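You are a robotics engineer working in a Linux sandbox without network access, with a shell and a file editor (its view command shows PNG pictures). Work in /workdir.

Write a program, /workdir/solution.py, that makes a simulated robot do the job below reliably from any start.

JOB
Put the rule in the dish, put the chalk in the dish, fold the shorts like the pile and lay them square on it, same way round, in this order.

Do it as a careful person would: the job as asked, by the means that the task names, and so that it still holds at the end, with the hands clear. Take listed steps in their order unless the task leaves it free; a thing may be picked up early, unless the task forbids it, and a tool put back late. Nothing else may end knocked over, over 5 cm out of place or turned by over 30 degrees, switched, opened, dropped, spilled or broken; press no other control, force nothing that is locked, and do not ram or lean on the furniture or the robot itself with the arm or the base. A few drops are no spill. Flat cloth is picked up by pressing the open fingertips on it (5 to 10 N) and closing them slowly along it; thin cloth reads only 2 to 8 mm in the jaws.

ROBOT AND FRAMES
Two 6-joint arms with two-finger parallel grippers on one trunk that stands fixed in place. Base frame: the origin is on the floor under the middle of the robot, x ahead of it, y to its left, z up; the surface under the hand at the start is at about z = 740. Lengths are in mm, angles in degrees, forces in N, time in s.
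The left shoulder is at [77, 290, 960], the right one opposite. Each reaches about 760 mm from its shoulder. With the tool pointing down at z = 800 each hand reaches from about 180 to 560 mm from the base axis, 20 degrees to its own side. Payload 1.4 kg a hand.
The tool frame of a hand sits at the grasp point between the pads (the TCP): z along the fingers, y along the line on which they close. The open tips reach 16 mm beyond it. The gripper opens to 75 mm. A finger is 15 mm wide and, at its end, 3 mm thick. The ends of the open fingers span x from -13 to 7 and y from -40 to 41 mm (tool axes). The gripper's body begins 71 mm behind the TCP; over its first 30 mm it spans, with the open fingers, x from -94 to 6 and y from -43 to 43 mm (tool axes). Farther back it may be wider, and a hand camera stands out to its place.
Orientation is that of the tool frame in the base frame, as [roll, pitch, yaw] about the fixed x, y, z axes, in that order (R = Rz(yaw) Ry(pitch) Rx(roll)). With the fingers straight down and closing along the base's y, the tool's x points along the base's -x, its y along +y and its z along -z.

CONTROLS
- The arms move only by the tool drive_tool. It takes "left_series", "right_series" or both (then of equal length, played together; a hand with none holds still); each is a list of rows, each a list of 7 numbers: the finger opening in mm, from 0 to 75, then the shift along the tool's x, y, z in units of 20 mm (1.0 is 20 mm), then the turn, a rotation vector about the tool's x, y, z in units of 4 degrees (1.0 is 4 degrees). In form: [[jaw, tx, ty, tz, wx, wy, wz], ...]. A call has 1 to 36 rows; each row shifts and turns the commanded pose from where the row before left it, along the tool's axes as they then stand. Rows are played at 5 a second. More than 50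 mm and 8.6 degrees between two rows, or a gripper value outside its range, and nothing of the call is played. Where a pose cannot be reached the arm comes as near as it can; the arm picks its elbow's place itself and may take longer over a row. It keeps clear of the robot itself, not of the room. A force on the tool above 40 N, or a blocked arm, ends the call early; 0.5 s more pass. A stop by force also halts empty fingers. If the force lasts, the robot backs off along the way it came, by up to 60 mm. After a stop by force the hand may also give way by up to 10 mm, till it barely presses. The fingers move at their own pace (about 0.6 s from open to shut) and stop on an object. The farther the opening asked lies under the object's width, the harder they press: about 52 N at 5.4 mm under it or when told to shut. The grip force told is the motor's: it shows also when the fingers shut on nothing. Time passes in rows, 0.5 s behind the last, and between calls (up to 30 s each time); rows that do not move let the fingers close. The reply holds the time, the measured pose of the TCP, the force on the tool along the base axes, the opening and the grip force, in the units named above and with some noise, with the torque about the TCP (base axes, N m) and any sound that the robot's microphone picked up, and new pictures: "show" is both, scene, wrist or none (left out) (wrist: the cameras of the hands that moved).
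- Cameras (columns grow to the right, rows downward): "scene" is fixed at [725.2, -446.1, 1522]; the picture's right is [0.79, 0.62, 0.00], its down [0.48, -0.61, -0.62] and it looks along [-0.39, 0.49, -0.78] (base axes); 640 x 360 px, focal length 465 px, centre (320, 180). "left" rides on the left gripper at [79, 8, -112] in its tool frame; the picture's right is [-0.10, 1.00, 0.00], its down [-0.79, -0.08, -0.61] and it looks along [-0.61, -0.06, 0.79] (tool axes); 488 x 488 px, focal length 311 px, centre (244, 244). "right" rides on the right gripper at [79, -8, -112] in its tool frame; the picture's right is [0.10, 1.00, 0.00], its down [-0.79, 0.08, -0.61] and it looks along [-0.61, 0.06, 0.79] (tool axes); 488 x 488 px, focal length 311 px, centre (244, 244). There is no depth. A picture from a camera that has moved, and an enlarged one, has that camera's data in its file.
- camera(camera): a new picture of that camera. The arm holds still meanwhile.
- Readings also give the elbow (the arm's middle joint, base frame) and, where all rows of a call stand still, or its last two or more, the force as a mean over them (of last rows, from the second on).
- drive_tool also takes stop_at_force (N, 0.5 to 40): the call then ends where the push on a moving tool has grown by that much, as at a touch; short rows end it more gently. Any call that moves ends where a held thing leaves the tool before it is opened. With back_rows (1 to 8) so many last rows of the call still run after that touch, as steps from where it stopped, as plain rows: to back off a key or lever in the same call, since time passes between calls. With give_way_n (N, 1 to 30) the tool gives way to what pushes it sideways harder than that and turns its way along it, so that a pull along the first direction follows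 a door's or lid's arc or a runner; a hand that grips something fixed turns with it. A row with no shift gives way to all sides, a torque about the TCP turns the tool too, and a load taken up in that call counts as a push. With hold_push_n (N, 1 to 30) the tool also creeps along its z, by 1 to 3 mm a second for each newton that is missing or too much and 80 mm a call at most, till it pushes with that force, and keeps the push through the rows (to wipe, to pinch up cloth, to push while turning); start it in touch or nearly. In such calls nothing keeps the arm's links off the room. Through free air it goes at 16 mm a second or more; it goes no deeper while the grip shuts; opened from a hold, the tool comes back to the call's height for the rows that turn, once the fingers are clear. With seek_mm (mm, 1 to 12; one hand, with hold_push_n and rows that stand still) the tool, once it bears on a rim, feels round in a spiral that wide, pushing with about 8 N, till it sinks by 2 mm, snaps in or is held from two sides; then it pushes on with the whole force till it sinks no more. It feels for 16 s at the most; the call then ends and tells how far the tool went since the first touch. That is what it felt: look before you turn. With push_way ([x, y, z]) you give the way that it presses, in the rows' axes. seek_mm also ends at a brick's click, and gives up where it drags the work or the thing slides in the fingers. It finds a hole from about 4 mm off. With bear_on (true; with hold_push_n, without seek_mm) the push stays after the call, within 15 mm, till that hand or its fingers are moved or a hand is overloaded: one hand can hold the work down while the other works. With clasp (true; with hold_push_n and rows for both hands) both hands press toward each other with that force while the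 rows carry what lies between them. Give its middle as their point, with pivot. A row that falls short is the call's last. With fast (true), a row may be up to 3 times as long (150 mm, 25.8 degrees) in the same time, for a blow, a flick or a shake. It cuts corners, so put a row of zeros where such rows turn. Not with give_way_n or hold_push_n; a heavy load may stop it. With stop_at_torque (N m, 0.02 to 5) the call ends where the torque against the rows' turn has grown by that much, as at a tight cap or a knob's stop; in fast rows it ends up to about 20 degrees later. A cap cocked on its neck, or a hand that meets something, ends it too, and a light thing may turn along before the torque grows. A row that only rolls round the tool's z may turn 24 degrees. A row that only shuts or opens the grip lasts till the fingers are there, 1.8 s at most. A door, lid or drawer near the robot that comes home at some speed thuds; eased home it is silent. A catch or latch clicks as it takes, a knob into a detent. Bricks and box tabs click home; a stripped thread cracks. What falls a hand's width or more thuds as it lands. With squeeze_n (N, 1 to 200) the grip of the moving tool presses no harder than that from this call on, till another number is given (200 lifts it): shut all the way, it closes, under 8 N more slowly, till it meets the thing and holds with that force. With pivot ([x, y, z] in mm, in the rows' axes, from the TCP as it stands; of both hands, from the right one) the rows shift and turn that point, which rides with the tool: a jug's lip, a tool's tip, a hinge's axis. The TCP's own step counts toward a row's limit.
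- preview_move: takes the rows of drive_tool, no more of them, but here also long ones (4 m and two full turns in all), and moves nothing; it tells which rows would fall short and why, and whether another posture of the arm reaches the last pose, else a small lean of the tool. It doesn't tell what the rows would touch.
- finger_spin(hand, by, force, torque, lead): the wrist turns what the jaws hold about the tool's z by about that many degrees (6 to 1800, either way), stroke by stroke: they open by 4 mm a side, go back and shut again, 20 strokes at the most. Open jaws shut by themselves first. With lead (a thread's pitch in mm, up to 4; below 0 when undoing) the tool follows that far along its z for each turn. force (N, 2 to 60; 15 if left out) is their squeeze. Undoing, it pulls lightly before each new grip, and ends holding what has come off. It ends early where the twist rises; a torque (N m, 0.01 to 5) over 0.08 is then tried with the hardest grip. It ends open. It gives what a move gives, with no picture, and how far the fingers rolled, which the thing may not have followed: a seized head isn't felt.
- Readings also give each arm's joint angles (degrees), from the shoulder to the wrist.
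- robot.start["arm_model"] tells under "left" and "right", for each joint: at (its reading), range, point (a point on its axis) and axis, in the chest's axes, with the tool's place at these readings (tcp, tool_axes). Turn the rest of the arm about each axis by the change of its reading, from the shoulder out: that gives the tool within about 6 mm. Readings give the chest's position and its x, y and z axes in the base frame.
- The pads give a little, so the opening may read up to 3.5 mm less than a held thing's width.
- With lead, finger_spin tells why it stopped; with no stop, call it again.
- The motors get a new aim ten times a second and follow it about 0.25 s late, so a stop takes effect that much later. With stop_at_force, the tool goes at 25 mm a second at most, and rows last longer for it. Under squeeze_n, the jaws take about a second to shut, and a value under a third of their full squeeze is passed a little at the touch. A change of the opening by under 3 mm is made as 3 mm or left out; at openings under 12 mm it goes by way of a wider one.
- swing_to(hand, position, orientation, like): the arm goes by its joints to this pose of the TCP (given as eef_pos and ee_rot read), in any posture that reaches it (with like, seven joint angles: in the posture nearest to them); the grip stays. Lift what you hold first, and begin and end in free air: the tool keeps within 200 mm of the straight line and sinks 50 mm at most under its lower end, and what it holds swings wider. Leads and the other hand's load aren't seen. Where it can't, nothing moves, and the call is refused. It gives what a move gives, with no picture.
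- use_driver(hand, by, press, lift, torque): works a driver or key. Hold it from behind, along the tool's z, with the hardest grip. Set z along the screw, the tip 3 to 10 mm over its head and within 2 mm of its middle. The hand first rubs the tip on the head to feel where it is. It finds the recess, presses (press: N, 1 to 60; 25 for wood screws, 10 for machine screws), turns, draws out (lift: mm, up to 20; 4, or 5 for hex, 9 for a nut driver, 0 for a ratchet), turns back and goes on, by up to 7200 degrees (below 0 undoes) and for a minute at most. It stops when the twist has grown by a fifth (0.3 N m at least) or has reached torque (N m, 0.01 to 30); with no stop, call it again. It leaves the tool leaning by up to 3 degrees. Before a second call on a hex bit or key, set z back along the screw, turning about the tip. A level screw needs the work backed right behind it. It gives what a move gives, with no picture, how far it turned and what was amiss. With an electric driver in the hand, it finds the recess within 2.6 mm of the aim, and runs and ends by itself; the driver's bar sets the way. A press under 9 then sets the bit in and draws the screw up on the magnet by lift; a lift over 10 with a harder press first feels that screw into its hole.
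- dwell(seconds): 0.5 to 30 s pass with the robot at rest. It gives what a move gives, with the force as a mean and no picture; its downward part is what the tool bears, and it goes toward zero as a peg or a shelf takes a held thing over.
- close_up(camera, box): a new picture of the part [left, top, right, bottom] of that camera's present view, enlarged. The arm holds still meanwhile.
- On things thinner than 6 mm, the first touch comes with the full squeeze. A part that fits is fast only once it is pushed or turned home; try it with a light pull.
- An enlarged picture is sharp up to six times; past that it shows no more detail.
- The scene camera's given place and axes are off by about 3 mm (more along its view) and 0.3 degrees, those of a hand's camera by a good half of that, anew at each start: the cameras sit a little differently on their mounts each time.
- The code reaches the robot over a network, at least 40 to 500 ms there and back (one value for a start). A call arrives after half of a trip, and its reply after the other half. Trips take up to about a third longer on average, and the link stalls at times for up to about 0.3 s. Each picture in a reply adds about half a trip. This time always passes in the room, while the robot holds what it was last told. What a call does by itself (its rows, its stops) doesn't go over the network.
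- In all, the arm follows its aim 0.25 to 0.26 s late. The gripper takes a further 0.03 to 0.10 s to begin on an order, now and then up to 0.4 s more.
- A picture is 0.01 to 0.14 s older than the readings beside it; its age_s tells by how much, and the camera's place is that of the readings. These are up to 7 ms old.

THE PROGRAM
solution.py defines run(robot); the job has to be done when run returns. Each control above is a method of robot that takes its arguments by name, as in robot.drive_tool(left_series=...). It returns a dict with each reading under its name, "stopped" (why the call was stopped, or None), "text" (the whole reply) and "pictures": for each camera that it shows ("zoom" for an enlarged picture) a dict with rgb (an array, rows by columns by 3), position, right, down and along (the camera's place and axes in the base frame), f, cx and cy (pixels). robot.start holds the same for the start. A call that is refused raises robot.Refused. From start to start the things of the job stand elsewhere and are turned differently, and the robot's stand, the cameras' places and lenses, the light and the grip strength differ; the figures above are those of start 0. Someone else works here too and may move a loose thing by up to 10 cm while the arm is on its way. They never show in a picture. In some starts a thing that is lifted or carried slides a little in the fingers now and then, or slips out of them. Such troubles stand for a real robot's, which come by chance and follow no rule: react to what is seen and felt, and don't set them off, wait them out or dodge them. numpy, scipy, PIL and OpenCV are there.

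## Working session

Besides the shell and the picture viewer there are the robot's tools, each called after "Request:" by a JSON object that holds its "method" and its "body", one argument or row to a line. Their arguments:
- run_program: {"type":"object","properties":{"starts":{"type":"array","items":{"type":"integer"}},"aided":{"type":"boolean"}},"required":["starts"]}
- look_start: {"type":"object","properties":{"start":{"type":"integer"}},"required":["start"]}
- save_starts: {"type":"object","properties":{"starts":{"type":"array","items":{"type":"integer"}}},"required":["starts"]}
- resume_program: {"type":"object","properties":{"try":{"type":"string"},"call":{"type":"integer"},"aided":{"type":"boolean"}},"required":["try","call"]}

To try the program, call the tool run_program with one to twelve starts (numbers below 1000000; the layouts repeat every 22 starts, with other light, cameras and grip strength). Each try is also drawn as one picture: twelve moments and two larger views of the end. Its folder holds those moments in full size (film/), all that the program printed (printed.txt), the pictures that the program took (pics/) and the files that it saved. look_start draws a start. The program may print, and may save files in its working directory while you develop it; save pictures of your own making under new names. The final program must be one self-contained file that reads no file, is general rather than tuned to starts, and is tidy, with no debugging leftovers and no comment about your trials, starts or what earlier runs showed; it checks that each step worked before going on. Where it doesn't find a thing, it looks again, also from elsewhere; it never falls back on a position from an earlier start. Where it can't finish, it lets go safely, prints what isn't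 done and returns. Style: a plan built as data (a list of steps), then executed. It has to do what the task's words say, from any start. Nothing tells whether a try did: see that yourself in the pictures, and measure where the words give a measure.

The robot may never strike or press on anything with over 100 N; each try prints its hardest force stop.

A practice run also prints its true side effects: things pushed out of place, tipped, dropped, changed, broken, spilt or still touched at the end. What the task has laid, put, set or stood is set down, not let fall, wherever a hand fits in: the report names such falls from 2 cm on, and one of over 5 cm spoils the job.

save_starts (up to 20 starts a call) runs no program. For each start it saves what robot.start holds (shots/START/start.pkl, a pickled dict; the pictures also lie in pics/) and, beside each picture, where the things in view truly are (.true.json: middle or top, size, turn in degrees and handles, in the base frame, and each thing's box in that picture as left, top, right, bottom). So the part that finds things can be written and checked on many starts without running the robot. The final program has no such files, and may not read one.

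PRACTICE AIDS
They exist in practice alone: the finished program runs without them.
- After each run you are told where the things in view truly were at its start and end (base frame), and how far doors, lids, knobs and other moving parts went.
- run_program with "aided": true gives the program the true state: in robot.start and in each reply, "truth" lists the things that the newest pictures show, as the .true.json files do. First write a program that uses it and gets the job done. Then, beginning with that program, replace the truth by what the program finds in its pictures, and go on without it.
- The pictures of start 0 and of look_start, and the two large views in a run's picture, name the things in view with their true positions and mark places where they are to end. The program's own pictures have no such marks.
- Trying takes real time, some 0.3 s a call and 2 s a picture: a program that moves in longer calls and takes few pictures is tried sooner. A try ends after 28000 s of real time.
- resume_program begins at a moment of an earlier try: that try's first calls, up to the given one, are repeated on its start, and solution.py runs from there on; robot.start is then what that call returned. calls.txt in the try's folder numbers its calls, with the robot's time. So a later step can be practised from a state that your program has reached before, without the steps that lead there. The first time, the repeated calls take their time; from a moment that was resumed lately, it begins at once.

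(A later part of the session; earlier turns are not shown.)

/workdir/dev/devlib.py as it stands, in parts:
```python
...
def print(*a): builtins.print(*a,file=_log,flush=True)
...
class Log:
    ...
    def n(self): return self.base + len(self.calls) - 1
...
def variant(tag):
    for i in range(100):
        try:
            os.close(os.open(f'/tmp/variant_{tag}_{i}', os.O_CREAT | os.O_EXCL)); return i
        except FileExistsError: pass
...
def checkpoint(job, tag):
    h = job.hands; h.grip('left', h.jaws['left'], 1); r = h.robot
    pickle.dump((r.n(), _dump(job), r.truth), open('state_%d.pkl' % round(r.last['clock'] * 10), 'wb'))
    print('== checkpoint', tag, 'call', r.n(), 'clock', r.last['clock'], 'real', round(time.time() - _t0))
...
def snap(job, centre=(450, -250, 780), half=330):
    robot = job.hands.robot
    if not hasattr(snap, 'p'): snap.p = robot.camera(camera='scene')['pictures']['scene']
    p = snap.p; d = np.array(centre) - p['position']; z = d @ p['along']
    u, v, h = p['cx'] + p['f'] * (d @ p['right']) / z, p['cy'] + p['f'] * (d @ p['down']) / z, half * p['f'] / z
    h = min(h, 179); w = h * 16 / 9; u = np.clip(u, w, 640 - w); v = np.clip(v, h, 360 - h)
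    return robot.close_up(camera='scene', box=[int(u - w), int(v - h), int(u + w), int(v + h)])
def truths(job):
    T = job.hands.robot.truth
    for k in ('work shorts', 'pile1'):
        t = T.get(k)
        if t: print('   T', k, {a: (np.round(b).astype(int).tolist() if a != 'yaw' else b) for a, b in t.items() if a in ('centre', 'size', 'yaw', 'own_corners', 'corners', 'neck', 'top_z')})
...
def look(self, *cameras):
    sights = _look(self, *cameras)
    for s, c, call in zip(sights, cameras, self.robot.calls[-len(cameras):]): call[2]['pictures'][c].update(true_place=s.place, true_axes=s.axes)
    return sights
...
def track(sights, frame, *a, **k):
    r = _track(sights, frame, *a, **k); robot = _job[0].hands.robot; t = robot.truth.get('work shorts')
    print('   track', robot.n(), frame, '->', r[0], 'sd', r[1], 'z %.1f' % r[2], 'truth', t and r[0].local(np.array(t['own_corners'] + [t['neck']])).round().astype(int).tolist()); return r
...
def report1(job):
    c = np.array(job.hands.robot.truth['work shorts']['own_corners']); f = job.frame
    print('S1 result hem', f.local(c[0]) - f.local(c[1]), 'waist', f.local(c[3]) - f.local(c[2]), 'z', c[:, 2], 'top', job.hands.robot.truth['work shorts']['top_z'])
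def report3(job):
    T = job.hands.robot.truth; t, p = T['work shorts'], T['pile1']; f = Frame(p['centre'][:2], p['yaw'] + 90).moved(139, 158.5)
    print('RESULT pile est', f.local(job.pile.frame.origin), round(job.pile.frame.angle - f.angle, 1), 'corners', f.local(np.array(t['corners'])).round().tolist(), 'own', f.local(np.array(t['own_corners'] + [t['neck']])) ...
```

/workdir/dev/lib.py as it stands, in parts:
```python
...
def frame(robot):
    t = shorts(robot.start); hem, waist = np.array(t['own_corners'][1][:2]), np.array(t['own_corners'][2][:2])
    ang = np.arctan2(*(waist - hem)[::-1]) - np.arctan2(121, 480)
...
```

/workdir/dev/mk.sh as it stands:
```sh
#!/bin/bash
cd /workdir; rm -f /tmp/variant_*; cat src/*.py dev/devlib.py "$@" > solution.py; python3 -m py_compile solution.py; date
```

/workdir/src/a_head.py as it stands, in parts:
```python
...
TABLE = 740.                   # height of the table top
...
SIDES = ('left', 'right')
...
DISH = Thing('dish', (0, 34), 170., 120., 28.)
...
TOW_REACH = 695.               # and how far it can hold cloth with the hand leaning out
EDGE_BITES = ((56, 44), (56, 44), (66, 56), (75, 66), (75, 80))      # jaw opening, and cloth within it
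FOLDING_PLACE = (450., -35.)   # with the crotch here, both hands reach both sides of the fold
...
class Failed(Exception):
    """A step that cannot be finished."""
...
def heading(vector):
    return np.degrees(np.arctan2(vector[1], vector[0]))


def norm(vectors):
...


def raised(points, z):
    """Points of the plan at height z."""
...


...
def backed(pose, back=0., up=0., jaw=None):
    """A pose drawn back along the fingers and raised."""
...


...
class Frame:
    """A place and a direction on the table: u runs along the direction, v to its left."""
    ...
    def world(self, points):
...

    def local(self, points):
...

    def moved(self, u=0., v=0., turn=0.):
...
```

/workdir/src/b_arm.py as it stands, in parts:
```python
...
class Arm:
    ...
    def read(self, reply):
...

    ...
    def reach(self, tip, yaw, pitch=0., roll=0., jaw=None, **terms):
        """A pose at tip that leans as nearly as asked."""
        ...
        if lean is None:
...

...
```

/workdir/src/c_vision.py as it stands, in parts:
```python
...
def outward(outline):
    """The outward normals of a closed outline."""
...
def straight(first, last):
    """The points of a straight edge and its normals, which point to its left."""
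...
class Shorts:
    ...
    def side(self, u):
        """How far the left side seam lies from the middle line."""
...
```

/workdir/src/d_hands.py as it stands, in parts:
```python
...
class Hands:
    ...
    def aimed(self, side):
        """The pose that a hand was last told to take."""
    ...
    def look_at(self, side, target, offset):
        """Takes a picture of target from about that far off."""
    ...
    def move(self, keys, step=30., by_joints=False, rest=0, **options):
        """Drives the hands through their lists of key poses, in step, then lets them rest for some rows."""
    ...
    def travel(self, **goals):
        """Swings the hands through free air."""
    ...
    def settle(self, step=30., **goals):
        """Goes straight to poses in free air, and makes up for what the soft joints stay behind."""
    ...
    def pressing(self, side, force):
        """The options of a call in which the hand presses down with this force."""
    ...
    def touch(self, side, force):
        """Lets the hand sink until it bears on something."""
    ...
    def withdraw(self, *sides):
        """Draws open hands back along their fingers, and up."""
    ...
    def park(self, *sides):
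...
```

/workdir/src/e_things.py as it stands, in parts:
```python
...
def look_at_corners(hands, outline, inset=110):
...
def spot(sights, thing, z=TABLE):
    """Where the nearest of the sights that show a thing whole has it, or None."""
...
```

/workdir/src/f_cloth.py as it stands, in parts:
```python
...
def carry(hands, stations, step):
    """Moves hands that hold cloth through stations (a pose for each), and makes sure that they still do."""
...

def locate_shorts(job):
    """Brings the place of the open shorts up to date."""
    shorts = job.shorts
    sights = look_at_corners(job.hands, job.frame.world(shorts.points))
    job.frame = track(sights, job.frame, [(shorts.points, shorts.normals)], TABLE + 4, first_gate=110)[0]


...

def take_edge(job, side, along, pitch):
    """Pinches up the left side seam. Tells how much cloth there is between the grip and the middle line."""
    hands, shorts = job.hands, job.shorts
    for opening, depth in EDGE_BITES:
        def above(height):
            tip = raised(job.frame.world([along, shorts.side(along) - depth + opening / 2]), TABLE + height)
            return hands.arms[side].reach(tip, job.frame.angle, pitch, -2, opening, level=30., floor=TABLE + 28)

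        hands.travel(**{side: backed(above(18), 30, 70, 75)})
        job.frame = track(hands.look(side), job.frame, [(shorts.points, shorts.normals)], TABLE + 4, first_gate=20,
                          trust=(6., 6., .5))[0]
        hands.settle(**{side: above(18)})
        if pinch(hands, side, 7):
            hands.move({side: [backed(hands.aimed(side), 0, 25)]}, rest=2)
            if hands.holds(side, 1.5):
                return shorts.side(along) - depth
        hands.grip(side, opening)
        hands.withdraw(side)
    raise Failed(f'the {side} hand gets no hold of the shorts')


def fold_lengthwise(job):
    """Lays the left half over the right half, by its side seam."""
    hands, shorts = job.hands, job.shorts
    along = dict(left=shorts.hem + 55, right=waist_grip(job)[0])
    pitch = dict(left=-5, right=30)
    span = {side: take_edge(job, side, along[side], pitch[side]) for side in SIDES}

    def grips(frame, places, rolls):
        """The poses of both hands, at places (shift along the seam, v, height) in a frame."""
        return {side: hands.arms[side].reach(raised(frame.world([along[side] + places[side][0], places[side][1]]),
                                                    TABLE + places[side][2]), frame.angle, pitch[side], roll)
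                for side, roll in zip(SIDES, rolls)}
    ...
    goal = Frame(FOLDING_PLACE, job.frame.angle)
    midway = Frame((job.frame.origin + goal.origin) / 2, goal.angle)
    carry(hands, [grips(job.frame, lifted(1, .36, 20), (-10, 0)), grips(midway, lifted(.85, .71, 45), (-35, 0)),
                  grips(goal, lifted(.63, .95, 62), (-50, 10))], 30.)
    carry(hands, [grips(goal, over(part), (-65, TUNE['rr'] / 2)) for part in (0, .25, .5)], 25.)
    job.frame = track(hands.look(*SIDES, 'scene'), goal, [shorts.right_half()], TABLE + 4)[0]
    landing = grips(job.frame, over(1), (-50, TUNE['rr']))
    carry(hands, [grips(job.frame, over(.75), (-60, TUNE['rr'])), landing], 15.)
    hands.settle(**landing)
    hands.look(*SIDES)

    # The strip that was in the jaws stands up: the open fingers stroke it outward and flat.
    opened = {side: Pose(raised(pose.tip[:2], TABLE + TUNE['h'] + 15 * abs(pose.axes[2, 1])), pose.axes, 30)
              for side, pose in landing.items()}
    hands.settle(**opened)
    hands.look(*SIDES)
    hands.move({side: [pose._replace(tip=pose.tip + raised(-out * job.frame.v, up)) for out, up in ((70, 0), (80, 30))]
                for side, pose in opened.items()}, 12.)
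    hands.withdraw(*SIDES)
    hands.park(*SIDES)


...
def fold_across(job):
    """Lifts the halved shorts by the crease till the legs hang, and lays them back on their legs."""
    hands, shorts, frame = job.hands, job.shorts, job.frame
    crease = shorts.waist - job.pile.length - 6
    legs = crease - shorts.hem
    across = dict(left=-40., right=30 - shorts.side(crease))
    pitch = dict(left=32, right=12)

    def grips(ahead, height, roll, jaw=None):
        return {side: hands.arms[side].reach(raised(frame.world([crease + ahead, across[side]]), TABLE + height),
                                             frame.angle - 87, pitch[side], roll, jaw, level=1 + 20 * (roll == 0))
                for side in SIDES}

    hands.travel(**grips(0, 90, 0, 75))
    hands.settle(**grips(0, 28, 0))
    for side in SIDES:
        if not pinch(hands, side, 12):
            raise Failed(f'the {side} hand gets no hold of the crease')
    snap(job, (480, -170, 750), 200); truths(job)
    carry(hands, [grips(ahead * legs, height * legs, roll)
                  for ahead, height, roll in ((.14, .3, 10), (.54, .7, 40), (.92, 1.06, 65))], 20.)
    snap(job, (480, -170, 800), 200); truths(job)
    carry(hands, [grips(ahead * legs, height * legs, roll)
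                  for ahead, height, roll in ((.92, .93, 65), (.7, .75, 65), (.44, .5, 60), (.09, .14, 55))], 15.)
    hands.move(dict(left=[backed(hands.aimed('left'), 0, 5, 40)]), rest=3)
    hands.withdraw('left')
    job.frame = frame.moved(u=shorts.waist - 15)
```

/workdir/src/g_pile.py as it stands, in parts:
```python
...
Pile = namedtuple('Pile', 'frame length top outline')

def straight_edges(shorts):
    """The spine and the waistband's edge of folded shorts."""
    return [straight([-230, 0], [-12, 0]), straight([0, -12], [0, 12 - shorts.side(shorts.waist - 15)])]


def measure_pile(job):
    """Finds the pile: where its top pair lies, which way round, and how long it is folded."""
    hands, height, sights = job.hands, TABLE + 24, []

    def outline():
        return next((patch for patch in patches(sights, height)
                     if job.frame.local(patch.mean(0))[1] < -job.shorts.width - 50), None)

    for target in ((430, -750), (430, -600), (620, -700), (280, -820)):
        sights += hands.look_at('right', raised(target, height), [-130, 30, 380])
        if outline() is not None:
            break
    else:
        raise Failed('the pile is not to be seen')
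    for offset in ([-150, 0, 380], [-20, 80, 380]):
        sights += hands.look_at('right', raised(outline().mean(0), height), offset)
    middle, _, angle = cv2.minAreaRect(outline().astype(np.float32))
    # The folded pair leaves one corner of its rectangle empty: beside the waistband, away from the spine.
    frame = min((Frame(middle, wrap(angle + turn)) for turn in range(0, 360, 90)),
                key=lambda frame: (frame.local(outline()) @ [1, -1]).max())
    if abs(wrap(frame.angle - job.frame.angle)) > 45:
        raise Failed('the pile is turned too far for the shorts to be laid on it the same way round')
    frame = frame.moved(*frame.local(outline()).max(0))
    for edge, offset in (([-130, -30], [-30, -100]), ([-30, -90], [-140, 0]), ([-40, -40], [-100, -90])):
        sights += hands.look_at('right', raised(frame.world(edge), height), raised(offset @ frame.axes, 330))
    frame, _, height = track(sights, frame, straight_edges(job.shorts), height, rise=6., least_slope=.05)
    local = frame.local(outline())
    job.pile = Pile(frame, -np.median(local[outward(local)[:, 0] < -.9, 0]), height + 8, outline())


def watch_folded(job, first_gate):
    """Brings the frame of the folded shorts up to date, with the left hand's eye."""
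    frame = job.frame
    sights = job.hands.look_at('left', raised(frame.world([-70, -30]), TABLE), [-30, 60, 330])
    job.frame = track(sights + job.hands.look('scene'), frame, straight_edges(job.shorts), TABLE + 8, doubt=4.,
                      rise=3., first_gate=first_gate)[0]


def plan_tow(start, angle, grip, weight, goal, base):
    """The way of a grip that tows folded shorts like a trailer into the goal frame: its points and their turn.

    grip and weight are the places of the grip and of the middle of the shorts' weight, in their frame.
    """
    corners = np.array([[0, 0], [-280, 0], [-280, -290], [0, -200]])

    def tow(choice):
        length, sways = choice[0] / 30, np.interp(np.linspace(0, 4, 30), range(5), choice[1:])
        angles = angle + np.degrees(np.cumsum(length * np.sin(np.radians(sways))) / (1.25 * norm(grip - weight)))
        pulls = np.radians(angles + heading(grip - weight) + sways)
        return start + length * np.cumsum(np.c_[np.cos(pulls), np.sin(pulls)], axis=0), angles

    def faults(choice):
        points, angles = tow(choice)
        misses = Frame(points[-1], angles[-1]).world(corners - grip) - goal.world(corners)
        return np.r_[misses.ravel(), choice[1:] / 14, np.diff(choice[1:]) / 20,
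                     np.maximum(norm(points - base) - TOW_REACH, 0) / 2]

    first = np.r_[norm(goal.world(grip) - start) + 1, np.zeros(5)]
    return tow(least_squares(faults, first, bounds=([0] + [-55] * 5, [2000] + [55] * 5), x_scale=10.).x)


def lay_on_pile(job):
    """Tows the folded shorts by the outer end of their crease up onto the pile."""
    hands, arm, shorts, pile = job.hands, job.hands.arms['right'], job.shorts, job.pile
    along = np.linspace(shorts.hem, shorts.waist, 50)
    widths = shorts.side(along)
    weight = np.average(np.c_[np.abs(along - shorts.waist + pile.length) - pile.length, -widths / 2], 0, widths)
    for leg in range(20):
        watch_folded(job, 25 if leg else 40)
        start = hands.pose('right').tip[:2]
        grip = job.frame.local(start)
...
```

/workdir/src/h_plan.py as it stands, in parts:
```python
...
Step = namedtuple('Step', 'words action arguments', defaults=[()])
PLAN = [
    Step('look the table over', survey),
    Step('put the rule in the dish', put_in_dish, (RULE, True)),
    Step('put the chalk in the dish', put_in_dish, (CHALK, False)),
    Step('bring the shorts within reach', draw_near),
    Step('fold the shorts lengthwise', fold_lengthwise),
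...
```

```bash
cd /workdir; python3 - <<'E'
import re
p='src/f_cloth.py'; s=open(p).read()
a=s.index('def locate_shorts'); b=s.index('def take_edge')
s=s[:a]+'''def stroke(hands, side, start, shift, yaw, force):
    """Slides cloth by pressing the open fingertips on it."""
    pose = hands.arms[side].reach(start, yaw, 10, jaw=75, level=20.)
    hands.travel(**{side: backed(pose, 30, 70)})
    hands.settle(**{side: backed(pose, 0, 12)})
    hands.touch(side, force)
    goal = hands.pose(side).tip[:2] + shift
    for _ in range(4):
        left = goal - hands.pose(side).tip[:2]
        if left @ shift < 3 * norm(shift):
            break
        pose = hands.aimed(side)
        hands.move({side: [pose._replace(tip=pose.tip + raised(left, 0))]}, 6., **hands.pressing(side, force))
    hands.move({side: [backed(hands.pose(side), 0, 5), backed(hands.pose(side), 0, 70)]}, 15.)


def locate_shorts(job):
    """Brings the places of the open shorts and of the dish beside them up to date."""
    shorts = job.shorts
    sights = look_at_corners(job.hands, job.frame.world(shorts.points))
    job.frame = track(sights, job.frame, [(shorts.points, shorts.normals)], TABLE + 4, first_gate=110)[0]
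    job.places[DISH] = spot(sights, DISH) or job.places[DISH]


def waist_grip(job):
    """Where along the left side seam the right hand is to take the shorts, and how much nearer they must come."""
    for nearer in range(0, 200, 10):
        for along in job.shorts.waist - np.arange(72, 121, 16):
            tip = raised(job.frame.world([along - nearer, job.shorts.side(along) - 12]), TABLE + 18)
            lean = job.hands.arms['right'].lean(tip, job.frame.angle, 30, level=30., floor=TABLE + 28)
            if lean and abs(lean[1]) <= 2:
                return along, nearer
    raise Failed('the shorts lie out of reach')


def hem_grip(job):
    """Where along the left side seam the left hand is to take the shorts, and how far the dish is too near."""
    corners = np.array([[1, 1], [1, -1], [-1, -1], [-1, 1]]) * [DISH.length / 2, DISH.width / 2]
    rim = job.frame.local(job.places[DISH].world(np.linspace(corners, np.roll(corners, 1, 0), 40).reshape(-1, 2)))
    along = job.shorts.hem + 55
    gap = rim[np.abs(rim[:, 0] - along) < 25, 1].min(initial=np.inf) - job.shorts.side(along)
    return along, max(FINGER_ROOM - gap, 0)


def make_room(job):
    """Slides the open shorts by their left leg till both hands can get at their left side seam."""
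    job.hands.park('left')
    for _ in range(5):
        locate_shorts(job)
        lack = np.array([waist_grip(job)[1], hem_grip(job)[1]])
        print('   lack', lack, waist_grip(job), job.frame)
        if not lack.any():
            return
        shift = -np.where(lack > 0, np.minimum(.7 * lack + 14, 80), 0) @ job.frame.axes
        stroke(job.hands, 'left', raised(job.frame.world([-40, 110]), TABLE + 6), shift, job.frame.angle, 8)
    raise Failed('the hands find no room at the side of the shorts')


'''+s[b:]
s=s.replace("along = dict(left=shorts.hem + 55, right=waist_grip(job)[0])","along = dict(left=hem_grip(job)[0], right=waist_grip(job)[0])")
s=s.replace("    hands.settle(**landing)\n    hands.look(*SIDES)\n","    hands.settle(**landing)\n").replace("    hands.settle(**opened)\n    hands.look(*SIDES)\n","    hands.settle(**opened)\n")
s=s.replace("    snap(job, (480, -170, 750), 200); truths(job)\n","").replace("    snap(job, (480, -170, 800), 200); truths(job)\n","")
open(p,'w').write(s)
p='src/a_head.py'; s=open(p).read()
s=re.sub(r"PINCH_REACH = .*\nTOW_REACH = .*\n","FINGER_ROOM = 34.              # that a finger needs between the shorts and the dish\nTOW_REACH = 695.               # how far from its foot an arm can hold cloth with the hand leaning out\n",s)
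open(p,'w').write(s)
p='src/h_plan.py'; s=open(p).read()
s=s.replace("Step('bring the shorts within reach', draw_near)","Step('make room at the side of the shorts', make_room)")
open(p,'w').write(s)

p='src/g_pile.py'; s=open(p).read()
a=s.index('def watch_folded')
s=s[:a]+'''def watch_folded(job, first_gate):
    """Brings the frame of the folded shorts up to date, with the left hand's eye."""
    target = raised(job.frame.world([-70, -30]), TABLE)
    sights = job.hands.look_at('left', target, [-30, max(60, -150 - target[1]), 330])
    job.frame = track(sights + job.hands.look('scene'), job.frame, straight_edges(job.shorts, 150), TABLE + 8,
                      doubt=4., rise=3., first_gate=first_gate, trust=(first_gate, first_gate, 4.))[0]


def plan_tow(start, angle, grip, goal, base):
    """The way of a grip that tows folded shorts like a trailer into the goal frame: its points and their turn.

    grip is the place of the grip in the frame of the shorts.
    """
    corners = np.array([[0, 0], [-280, 0], [-280, -290], [0, -200]])

    def tow(choice):
        length, sways = choice[0] / 30, np.interp(np.linspace(0, 4, 30), range(5), choice[1:])
        turns = np.degrees(length * np.sin(np.radians(sways)) / TRAILER_LENGTH)
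        pulls = np.radians(angle + np.cumsum(turns) - turns / 2 + heading(grip) + TRAILER_SKEW + sways)
        return start + length * np.cumsum(np.c_[np.cos(pulls), np.sin(pulls)], axis=0), angle + np.cumsum(turns)

    def faults(choice):
        points, angles = tow(choice)
        misses = Frame(points[-1], angles[-1]).world(corners - grip) - goal.world(corners)
        return np.r_[misses.ravel(), choice[1:] / 14, np.diff(choice[1:]) / 20,
                     np.maximum(norm(points - base) - TOW_REACH, 0) / 2]

    first = np.r_[norm(goal.world(grip) - start) + 1, np.zeros(5)]
    return tow(least_squares(faults, first, bounds=([0] + [-55] * 5, [2000] + [55] * 5), x_scale=10.).x)


def lay_on_pile(job):
    """Tows the folded shorts by the outer end of their crease up onto the pile."""
    hands, arm, pile = job.hands, job.hands.arms['right'], job.pile
    grips = []
    for leg in range(20):
        start = hands.pose('right').tip[:2]
        if norm(job.frame.origin - pile.frame.origin) > 110:
            watch_folded(job, 25 if leg else 40)
            grips.append(job.frame.local(start))
        slant = np.mean([heading(-grip) for grip in grips[-4:]])
        grip = Frame([0, 0], slant).world([-max(map(norm, grips[-4:])), 0])
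        angle = heading(job.frame.origin - start) - slant
        points, angles = plan_tow(start, angle, grip, pile.frame, arm.base)
        pace = norm(points[1] - points[0])
        count = len(points) if pace * len(points) < 70 else int(min(70 / pace, len(points) / 2))
        print('   tow', hands.robot.n(), 'grip', grip, 'to go', round(pace * len(points)), 'angle', round(angles[count - 1], 1), 'end', round(angles[-1] - pile.frame.angle, 1))
        heights = np.interp(-pile.frame.local(points)[:, 1], [-190, -40, 120, 230],
                            [TABLE + 28, TABLE + TUNE['lift'], TABLE + TUNE['lift'], pile.top + 28])
        stations = [dict(right=arm.reach(raised(point, height), angle - 88, 12, 55, floor=height + 10, room=5))
                    for point, angle, height in list(zip(points, angles, heights))[count - 1::-int(20 / pace) - 1][::-1]]
        carry(hands, stations, 22.)
        if count == len(points):
            hands.settle(**stations[-1])
        job.frame = Frame(hands.pose('right').tip[:2], angles[count - 1]).moved(*-grip)
        if count == len(points):
            break
    hands.move(dict(right=[backed(hands.aimed('right'), 0, 5, 40)]), rest=3)
    hands.withdraw('right')
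    hands.park(*SIDES)


def locate_on_pile(job):
    """Finds the folded shorts on the pile: seen aslant across them, their edges hide those below."""
    pile, height, sights = job.pile, job.pile.top + 14, []
    for edge, offset in (([-130, -40], [0, -200]), ([-40, -100], [-200, 0]), ([-60, -60], [-170, -170])):
        sights += job.hands.look_at('right', raised(pile.frame.world(edge), height), raised(offset @ pile.frame.axes, 260))
    job.frame = track(sights, pile.frame, straight_edges(job.shorts), height, rise=3., least_slope=.6)[0]
'''
s=s.replace('''def straight_edges(shorts):
    """The spine and the waistband's edge of folded shorts."""
    return [straight([-230, 0], [-12, 0])''','''def straight_edges(shorts, spine=230):
    """That much of the spine of folded shorts, and the edge of their waistband."""
    return [straight([-spine, 0], [-12, 0])''')
s=s.replace("    job.pile = Pile(frame, -np.median(local[outward(local)[:, 0] < -.9, 0]), height + 8, outline())","    job.pile = Pile(frame.moved(3, 0, 1), 3 - np.median(local[outward(local)[:, 0] < -.9, 0]), height + 8, outline())")
open(p,'w').write(s)
p='src/a_head.py'; s=open(p).read()
s=s.replace("EDGE_BITES =","TRAILER_LENGTH = 210.          # towed shorts follow the grip like a trailer of this length,\nTRAILER_SKEW = 6.              # which runs straight when pulled by this much off their diagonal\nEDGE_BITES =")
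open(p,'w').write(s)
E
cat > dev/e20.py <<'E'
TUNE = dict(bulge=.4, left=(-6, -5, 0), right=(12, -10, 0), rr=-30, h=26, lift=62)
def pile_truth(job):
    p = job.hands.robot.truth['pile1']; return Frame(p['centre'][:2], p['yaw'] + 90).moved(139, 158.5)
def report4(job, tag):
    t = job.hands.robot.truth['work shorts']; f = pile_truth(job); g = job.pile.frame
    print(tag, 'corners', f.local(np.array(t['corners'])).round().astype(int).tolist(), 'own', f.local(np.array(t['own_corners'] + [t['neck']])).round().astype(int).tolist(), 'z', [int(c[2]) for c in t['own_corners'] + [t['neck']]], 'top', t['top_z'], '| seen', g.local(job.frame.origin), round(job.frame.angle - g.angle, 1), 'pile', job.hands.robot.truth['pile1']['centre'])
def body(job):
    v = variant('a'); TUNE['lift'] = [90, 120, 150, 62][v % 4]; print('TUNE', TUNE)
    for k in range(getattr(job, 'done', 0), len(PLAN)):
        step = PLAN[k]; name = step.action.__name__
        if name == 'put_in_dish': continue
        step.action(job, *step.arguments); job.done = k + 1
        if name in ('fold_lengthwise', 'fold_across'): snap(job, (480, -170, 750), 200)
        if name == 'fold_lengthwise': report1(job)
        if name == 'fold_across': truths(job)
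        print(name, job.frame, job.pile and job.pile[:3]); checkpoint(job, name)
    g = job.pile.frame
    snap(job, (*g.world([-130, -150]), 780), 200); report3(job)
    locate_on_pile(job); report4(job, 'LAID')
    for at, shift in (([-170, -130], [20, 0]), ([-170, -130], [-15, -20]), ([-60, -70], [-15, 15])):
        stroke(job.hands, 'right', raised(g.world(at), 800), shift @ g.axes, g.angle - 45, [3, 6][v // 4 % 2])
        locate_on_pile(job); report4(job, 'STROKE %s %s' % (at, shift))
    snap(job, (*g.world([-130, -150]), 780), 200)
E
dev/mk.sh dev/e20.py
```

```text
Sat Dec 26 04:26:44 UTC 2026
```

Request:
{"method": "run_program", "body": {
  "starts": [18,12,13,15,46,3,33,0],
  "aided": true
}}

```text
start 18: the program ran to its end; ended at 488 s after 253 calls; force stops 1, the hardest at 40 N; side effects: none; picture: runs/037_start18/film.png
truly, at the start (base frame, mm): rule middle [530.0, 338.0, 751.0], turned 17.0 degrees; crew dish top [345.0, 335.0, 744.0], turned -91.0 degrees; chalk middle [656.0, 228.0, 751.0], turned -162.0 degrees; work shorts middle [518.0, -110.0, 743.0], its own corners (two of the hem, then the upper outer ends) [[309.0, 227.0, 746.0], [253.0, -405.0, 746.0], [741.0, -328.0, 747.0], [775.0, 63.0, 751.0]], the middle of its top edge [759.0, -131.0, 742.0], 100% lying open; dish middle [345.0, 335.0, 754.0], turned -91.0 degrees
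truly, at the end (base frame, mm): rule middle [530.0, 338.0, 751.0], turned 17.0 degrees; crew dish top [345.0, 335.0, 744.0], turned -91.0 degrees; chalk middle [656.0, 228.0, 751.0], turned -162.0 degrees; work shorts middle [475.0, -579.0, 783.0], its own corners (two of the hem, then the upper outer ends) [[477.0, -637.0, 773.0], [575.0, -661.0, 773.0], [599.0, -681.0, 781.0], [633.0, -659.0, 782.0]], the middle of its top edge [651.0, -490.0, 775.0], 31% lying open; folded shorts middle [489.0, -597.0, 764.0], turned -97.0 degrees; folded shorts middle [472.0, -589.0, 748.0], turned -100.0 degrees; dish middle [345.0, 335.0, 754.0], turned -91.0 degrees

start 12: the program ran to its end; ended at 271 s after 151 calls; force stops 0; side effects: none; picture: runs/037_start12/film.png
truly, at the start (base frame, mm): rule middle [494.0, 162.0, 751.0], turned -37.0 degrees; crew dish top [257.0, 96.0, 744.0], turned -90.0 degrees; chalk middle [501.0, 13.0, 751.0], turned 19.0 degrees; work shorts middle [418.0, -310.0, 743.0], its own corners (two of the hem, then the upper outer ends) [[209.0, 27.0, 746.0], [153.0, -605.0, 746.0], [641.0, -529.0, 747.0], [675.0, -137.0, 751.0]], the middle of its top edge [659.0, -331.0, 742.0], 100% lying open; dish middle [257.0, 96.0, 754.0], turned -90.0 degrees
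truly, at the end (base frame, mm): rule middle [494.0, 162.0, 751.0], turned -37.0 degrees; crew dish top [257.0, 96.0, 744.0], turned -90.0 degrees; chalk middle [501.0, 13.0, 751.0], turned 19.0 degrees; work shorts middle [418.0, -314.0, 742.0], its own corners (two of the hem, then the upper outer ends) [[201.0, 6.0, 742.0], [153.0, -606.0, 744.0], [641.0, -530.0, 745.0], [672.0, -136.0, 750.0]], the middle of its top edge [659.0, -331.0, 742.0], 100% lying open; dish middle [257.0, 96.0, 754.0], turned -90.0 degrees; folded shorts middle [425.0, -818.0, 764.0], turned -108.0 degrees; folded shorts middle [417.0, -802.0, 748.0], turned -110.0 degrees

start 13: the program ran to its end; ended at 228 s after 116 calls; force stops 0; side effects: crew shorts is still touched; picture: runs/037_start13/film.png
truly, at the start (base frame, mm): rule middle [511.0, 176.0, 751.0], turned -79.0 degrees; crew dish top [379.0, 224.0, 744.0], turned -97.0 degrees; chalk middle [648.0, 224.0, 751.0], turned 158.0 degrees; work shorts middle [518.0, -210.0, 743.0], its own corners (two of the hem, then the upper outer ends) [[309.0, 127.0, 746.0], [253.0, -505.0, 746.0], [741.0, -429.0, 747.0], [775.0, -37.0, 751.0]], the middle of its top edge [759.0, -231.0, 742.0], 100% lying open; dish middle [379.0, 224.0, 754.0], turned -97.0 degrees
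truly, at the end (base frame, mm): rule middle [511.0, 176.0, 751.0], turned -79.0 degrees; crew dish top [379.0, 224.0, 744.0], turned -97.0 degrees; chalk middle [648.0, 224.0, 751.0], turned 158.0 degrees; work shorts middle [514.0, -201.0, 743.0], its own corners (two of the hem, then the upper outer ends) [[343.0, 127.0, 757.0], [256.0, -503.0, 745.0], [734.0, -420.0, 745.0], [771.0, -31.0, 750.0]], the middle of its top edge [752.0, -223.0, 742.0], 100% lying open; dish middle [379.0, 224.0, 754.0], turned -97.0 degrees

start 15: the program ran to its end; ended at 457 s after 245 calls; force stops 0; side effects: none; picture: runs/037_start15/film.png
truly, at the start (base frame, mm): rule middle [545.0, 255.0, 751.0], turned 124.0 degrees; crew dish top [301.0, 183.0, 744.0], turned -90.0 degrees; chalk middle [520.0, 63.0, 751.0], turned -24.0 degrees; work shorts middle [468.0, -260.0, 743.0], its own corners (two of the hem, then the upper outer ends) [[259.0, 77.0, 746.0], [203.0, -555.0, 746.0], [691.0, -479.0, 747.0], [725.0, -87.0, 751.0]], the middle of its top edge [709.0, -281.0, 742.0], 100% lying open; dish middle [301.0, 183.0, 754.0], turned -90.0 degrees
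truly, at the end (base frame, mm): rule middle [545.0, 255.0, 751.0], turned 124.0 degrees; crew dish top [301.0, 183.0, 744.0], turned -90.0 degrees; chalk middle [520.0, 63.0, 751.0], turned -24.0 degrees; work shorts middle [412.0, -764.0, 781.0], its own corners (two of the hem, then the upper outer ends) [[458.0, -916.0, 774.0], [481.0, -914.0, 776.0], [584.0, -809.0, 771.0], [573.0, -832.0, 787.0]], the middle of its top edge [572.0, -640.0, 797.0], 32% lying open; folded shorts middle [430.0, -796.0, 764.0], turned -89.0 degrees; folded shorts middle [410.0, -799.0, 748.0], turned -91.0 degrees; dish middle [301.0, 183.0, 754.0], turned -90.0 degrees

start 46: the program ran to its end; ended at 450 s after 244 calls; force stops 0; side effects: none; picture: runs/037_start46/film.png
truly, at the start (base frame, mm): rule middle [495.0, 193.0, 751.0], turned -60.0 degrees; crew dish top [293.0, 205.0, 744.0], turned -95.0 degrees; chalk middle [626.0, 181.0, 751.0], turned 99.0 degrees; work shorts middle [468.0, -260.0, 743.0], its own corners (two of the hem, then the upper outer ends) [[259.0, 77.0, 746.0], [203.0, -555.0, 746.0], [691.0, -479.0, 747.0], [725.0, -87.0, 751.0]], the middle of its top edge [709.0, -281.0, 742.0], 100% lying open; dish middle [293.0, 205.0, 754.0], turned -95.0 degrees
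truly, at the end (base frame, mm): rule middle [495.0, 193.0, 751.0], turned -60.0 degrees; crew dish top [293.0, 205.0, 744.0], turned -95.0 degrees; chalk middle [626.0, 181.0, 751.0], turned 99.0 degrees; work shorts middle [450.0, -732.0, 782.0], its own corners (two of the hem, then the upper outer ends) [[510.0, -823.0, 773.0], [541.0, -879.0, 774.0], [625.0, -757.0, 773.0], [618.0, -764.0, 795.0]], the middle of its top edge [585.0, -577.0, 792.0], 31% lying open; folded shorts middle [474.0, -754.0, 764.0], turned -83.0 degrees; folded shorts middle [456.0, -753.0, 748.0], turned -86.0 degrees; dish middle [293.0, 205.0, 754.0], turned -95.0 degrees

start 3: the program ran to its end; ended at 220 s after 111 calls; force stops 0; side effects: none; picture: runs/037_start3/film.png
truly, at the start (base frame, mm): rule middle [464.0, 37.0, 751.0], turned 145.0 degrees; crew dish top [281.0, 158.0, 744.0], turned -112.0 degrees; chalk middle [546.0, 201.0, 751.0], turned -170.0 degrees; work shorts middle [418.0, -310.0, 743.0], its own corners (two of the hem, then the upper outer ends) [[209.0, 27.0, 746.0], [153.0, -605.0, 746.0], [641.0, -529.0, 747.0], [675.0, -137.0, 751.0]], the middle of its top edge [659.0, -331.0, 742.0], 100% lying open; dish middle [281.0, 158.0, 754.0], turned -112.0 degrees
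truly, at the end (base frame, mm): rule middle [464.0, 37.0, 751.0], turned 145.0 degrees; crew dish top [281.0, 158.0, 744.0], turned -112.0 degrees; chalk middle [546.0, 201.0, 751.0], turned -170.0 degrees; work shorts middle [497.0, -161.0, 746.0], its own corners (two of the hem, then the upper outer ends) [[264.0, -321.0, 761.0], [244.0, -314.0, 742.0], [731.0, -227.0, 744.0], [728.0, -227.0, 763.0]], the middle of its top edge [742.0, -36.0, 755.0], 51% lying open; folded shorts middle [414.0, -811.0, 764.0], turned -84.0 degrees; folded shorts middle [395.0, -811.0, 748.0], turned -87.0 degrees; dish middle [281.0, 158.0, 754.0], turned -112.0 degrees

start 33: the program ran to its end; ended at 376 s after 230 calls; force stops 1, the hardest at 40 N; side effects: none; picture: runs/037_start33/film.png
truly, at the start (base frame, mm): rule middle [431.0, 55.0, 751.0], turned -59.0 degrees; crew dish top [268.0, 128.0, 744.0], turned -81.0 degrees; chalk middle [546.0, 156.0, 751.0], turned 177.0 degrees; work shorts middle [418.0, -310.0, 743.0], its own corners (two of the hem, then the upper outer ends) [[209.0, 27.0, 746.0], [153.0, -605.0, 746.0], [641.0, -528.0, 747.0], [675.0, -137.0, 751.0]], the middle of its top edge [659.0, -331.0, 742.0], 100% lying open; dish middle [268.0, 128.0, 754.0], turned -81.0 degrees
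truly, at the end (base frame, mm): rule middle [431.0, 55.0, 751.0], turned -59.0 degrees; crew dish top [268.0, 128.0, 744.0], turned -81.0 degrees; chalk middle [546.0, 156.0, 751.0], turned 177.0 degrees; work shorts middle [372.0, -796.0, 782.0], its own corners (two of the hem, then the upper outer ends) [[441.0, -934.0, 773.0], [454.0, -966.0, 773.0], [539.0, -835.0, 771.0], [532.0, -838.0, 792.0]], the middle of its top edge [515.0, -646.0, 787.0], 31% lying open; folded shorts middle [383.0, -818.0, 764.0], turned -83.0 degrees; folded shorts middle [365.0, -818.0, 748.0], turned -86.0 degrees; dish middle [268.0, 128.0, 754.0], turned -81.0 degrees

start 0: the program ran to its end; ended at 286 s after 142 calls; force stops 0; side effects: none; picture: runs/037_start0/film.png
truly, at the start (base frame, mm): rule middle [520.0, 260.0, 751.0], turned 97.0 degrees; crew dish top [311.0, 161.0, 744.0], turned -105.0 degrees; chalk middle [643.0, 185.0, 751.0], turned -4.0 degrees; work shorts middle [468.0, -260.0, 743.0], its own corners (two of the hem, then the upper outer ends) [[259.0, 77.0, 746.0], [203.0, -555.0, 746.0], [691.0, -479.0, 747.0], [725.0, -87.0, 751.0]], the middle of its top edge [709.0, -281.0, 742.0], 100% lying open; dish middle [311.0, 161.0, 754.0], turned -105.0 degrees
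truly, at the end (base frame, mm): rule middle [520.0, 260.0, 751.0], turned 97.0 degrees; crew dish top [311.0, 161.0, 744.0], turned -105.0 degrees; chalk middle [643.0, 185.0, 751.0], turned -4.0 degrees; work shorts middle [474.0, -278.0, 744.0], its own corners (two of the hem, then the upper outer ends) [[259.0, -17.0, 743.0], [203.0, -556.0, 744.0], [691.0, -480.0, 745.0], [722.0, -86.0, 750.0]], the middle of its top edge [709.0, -281.0, 742.0], 94% lying open; folded shorts middle [391.0, -780.0, 764.0], turned -86.0 degrees; folded shorts middle [372.0, -780.0, 748.0], turned -88.0 degrees; dish middle [311.0, 161.0, 754.0], turned -105.0 degrees
```

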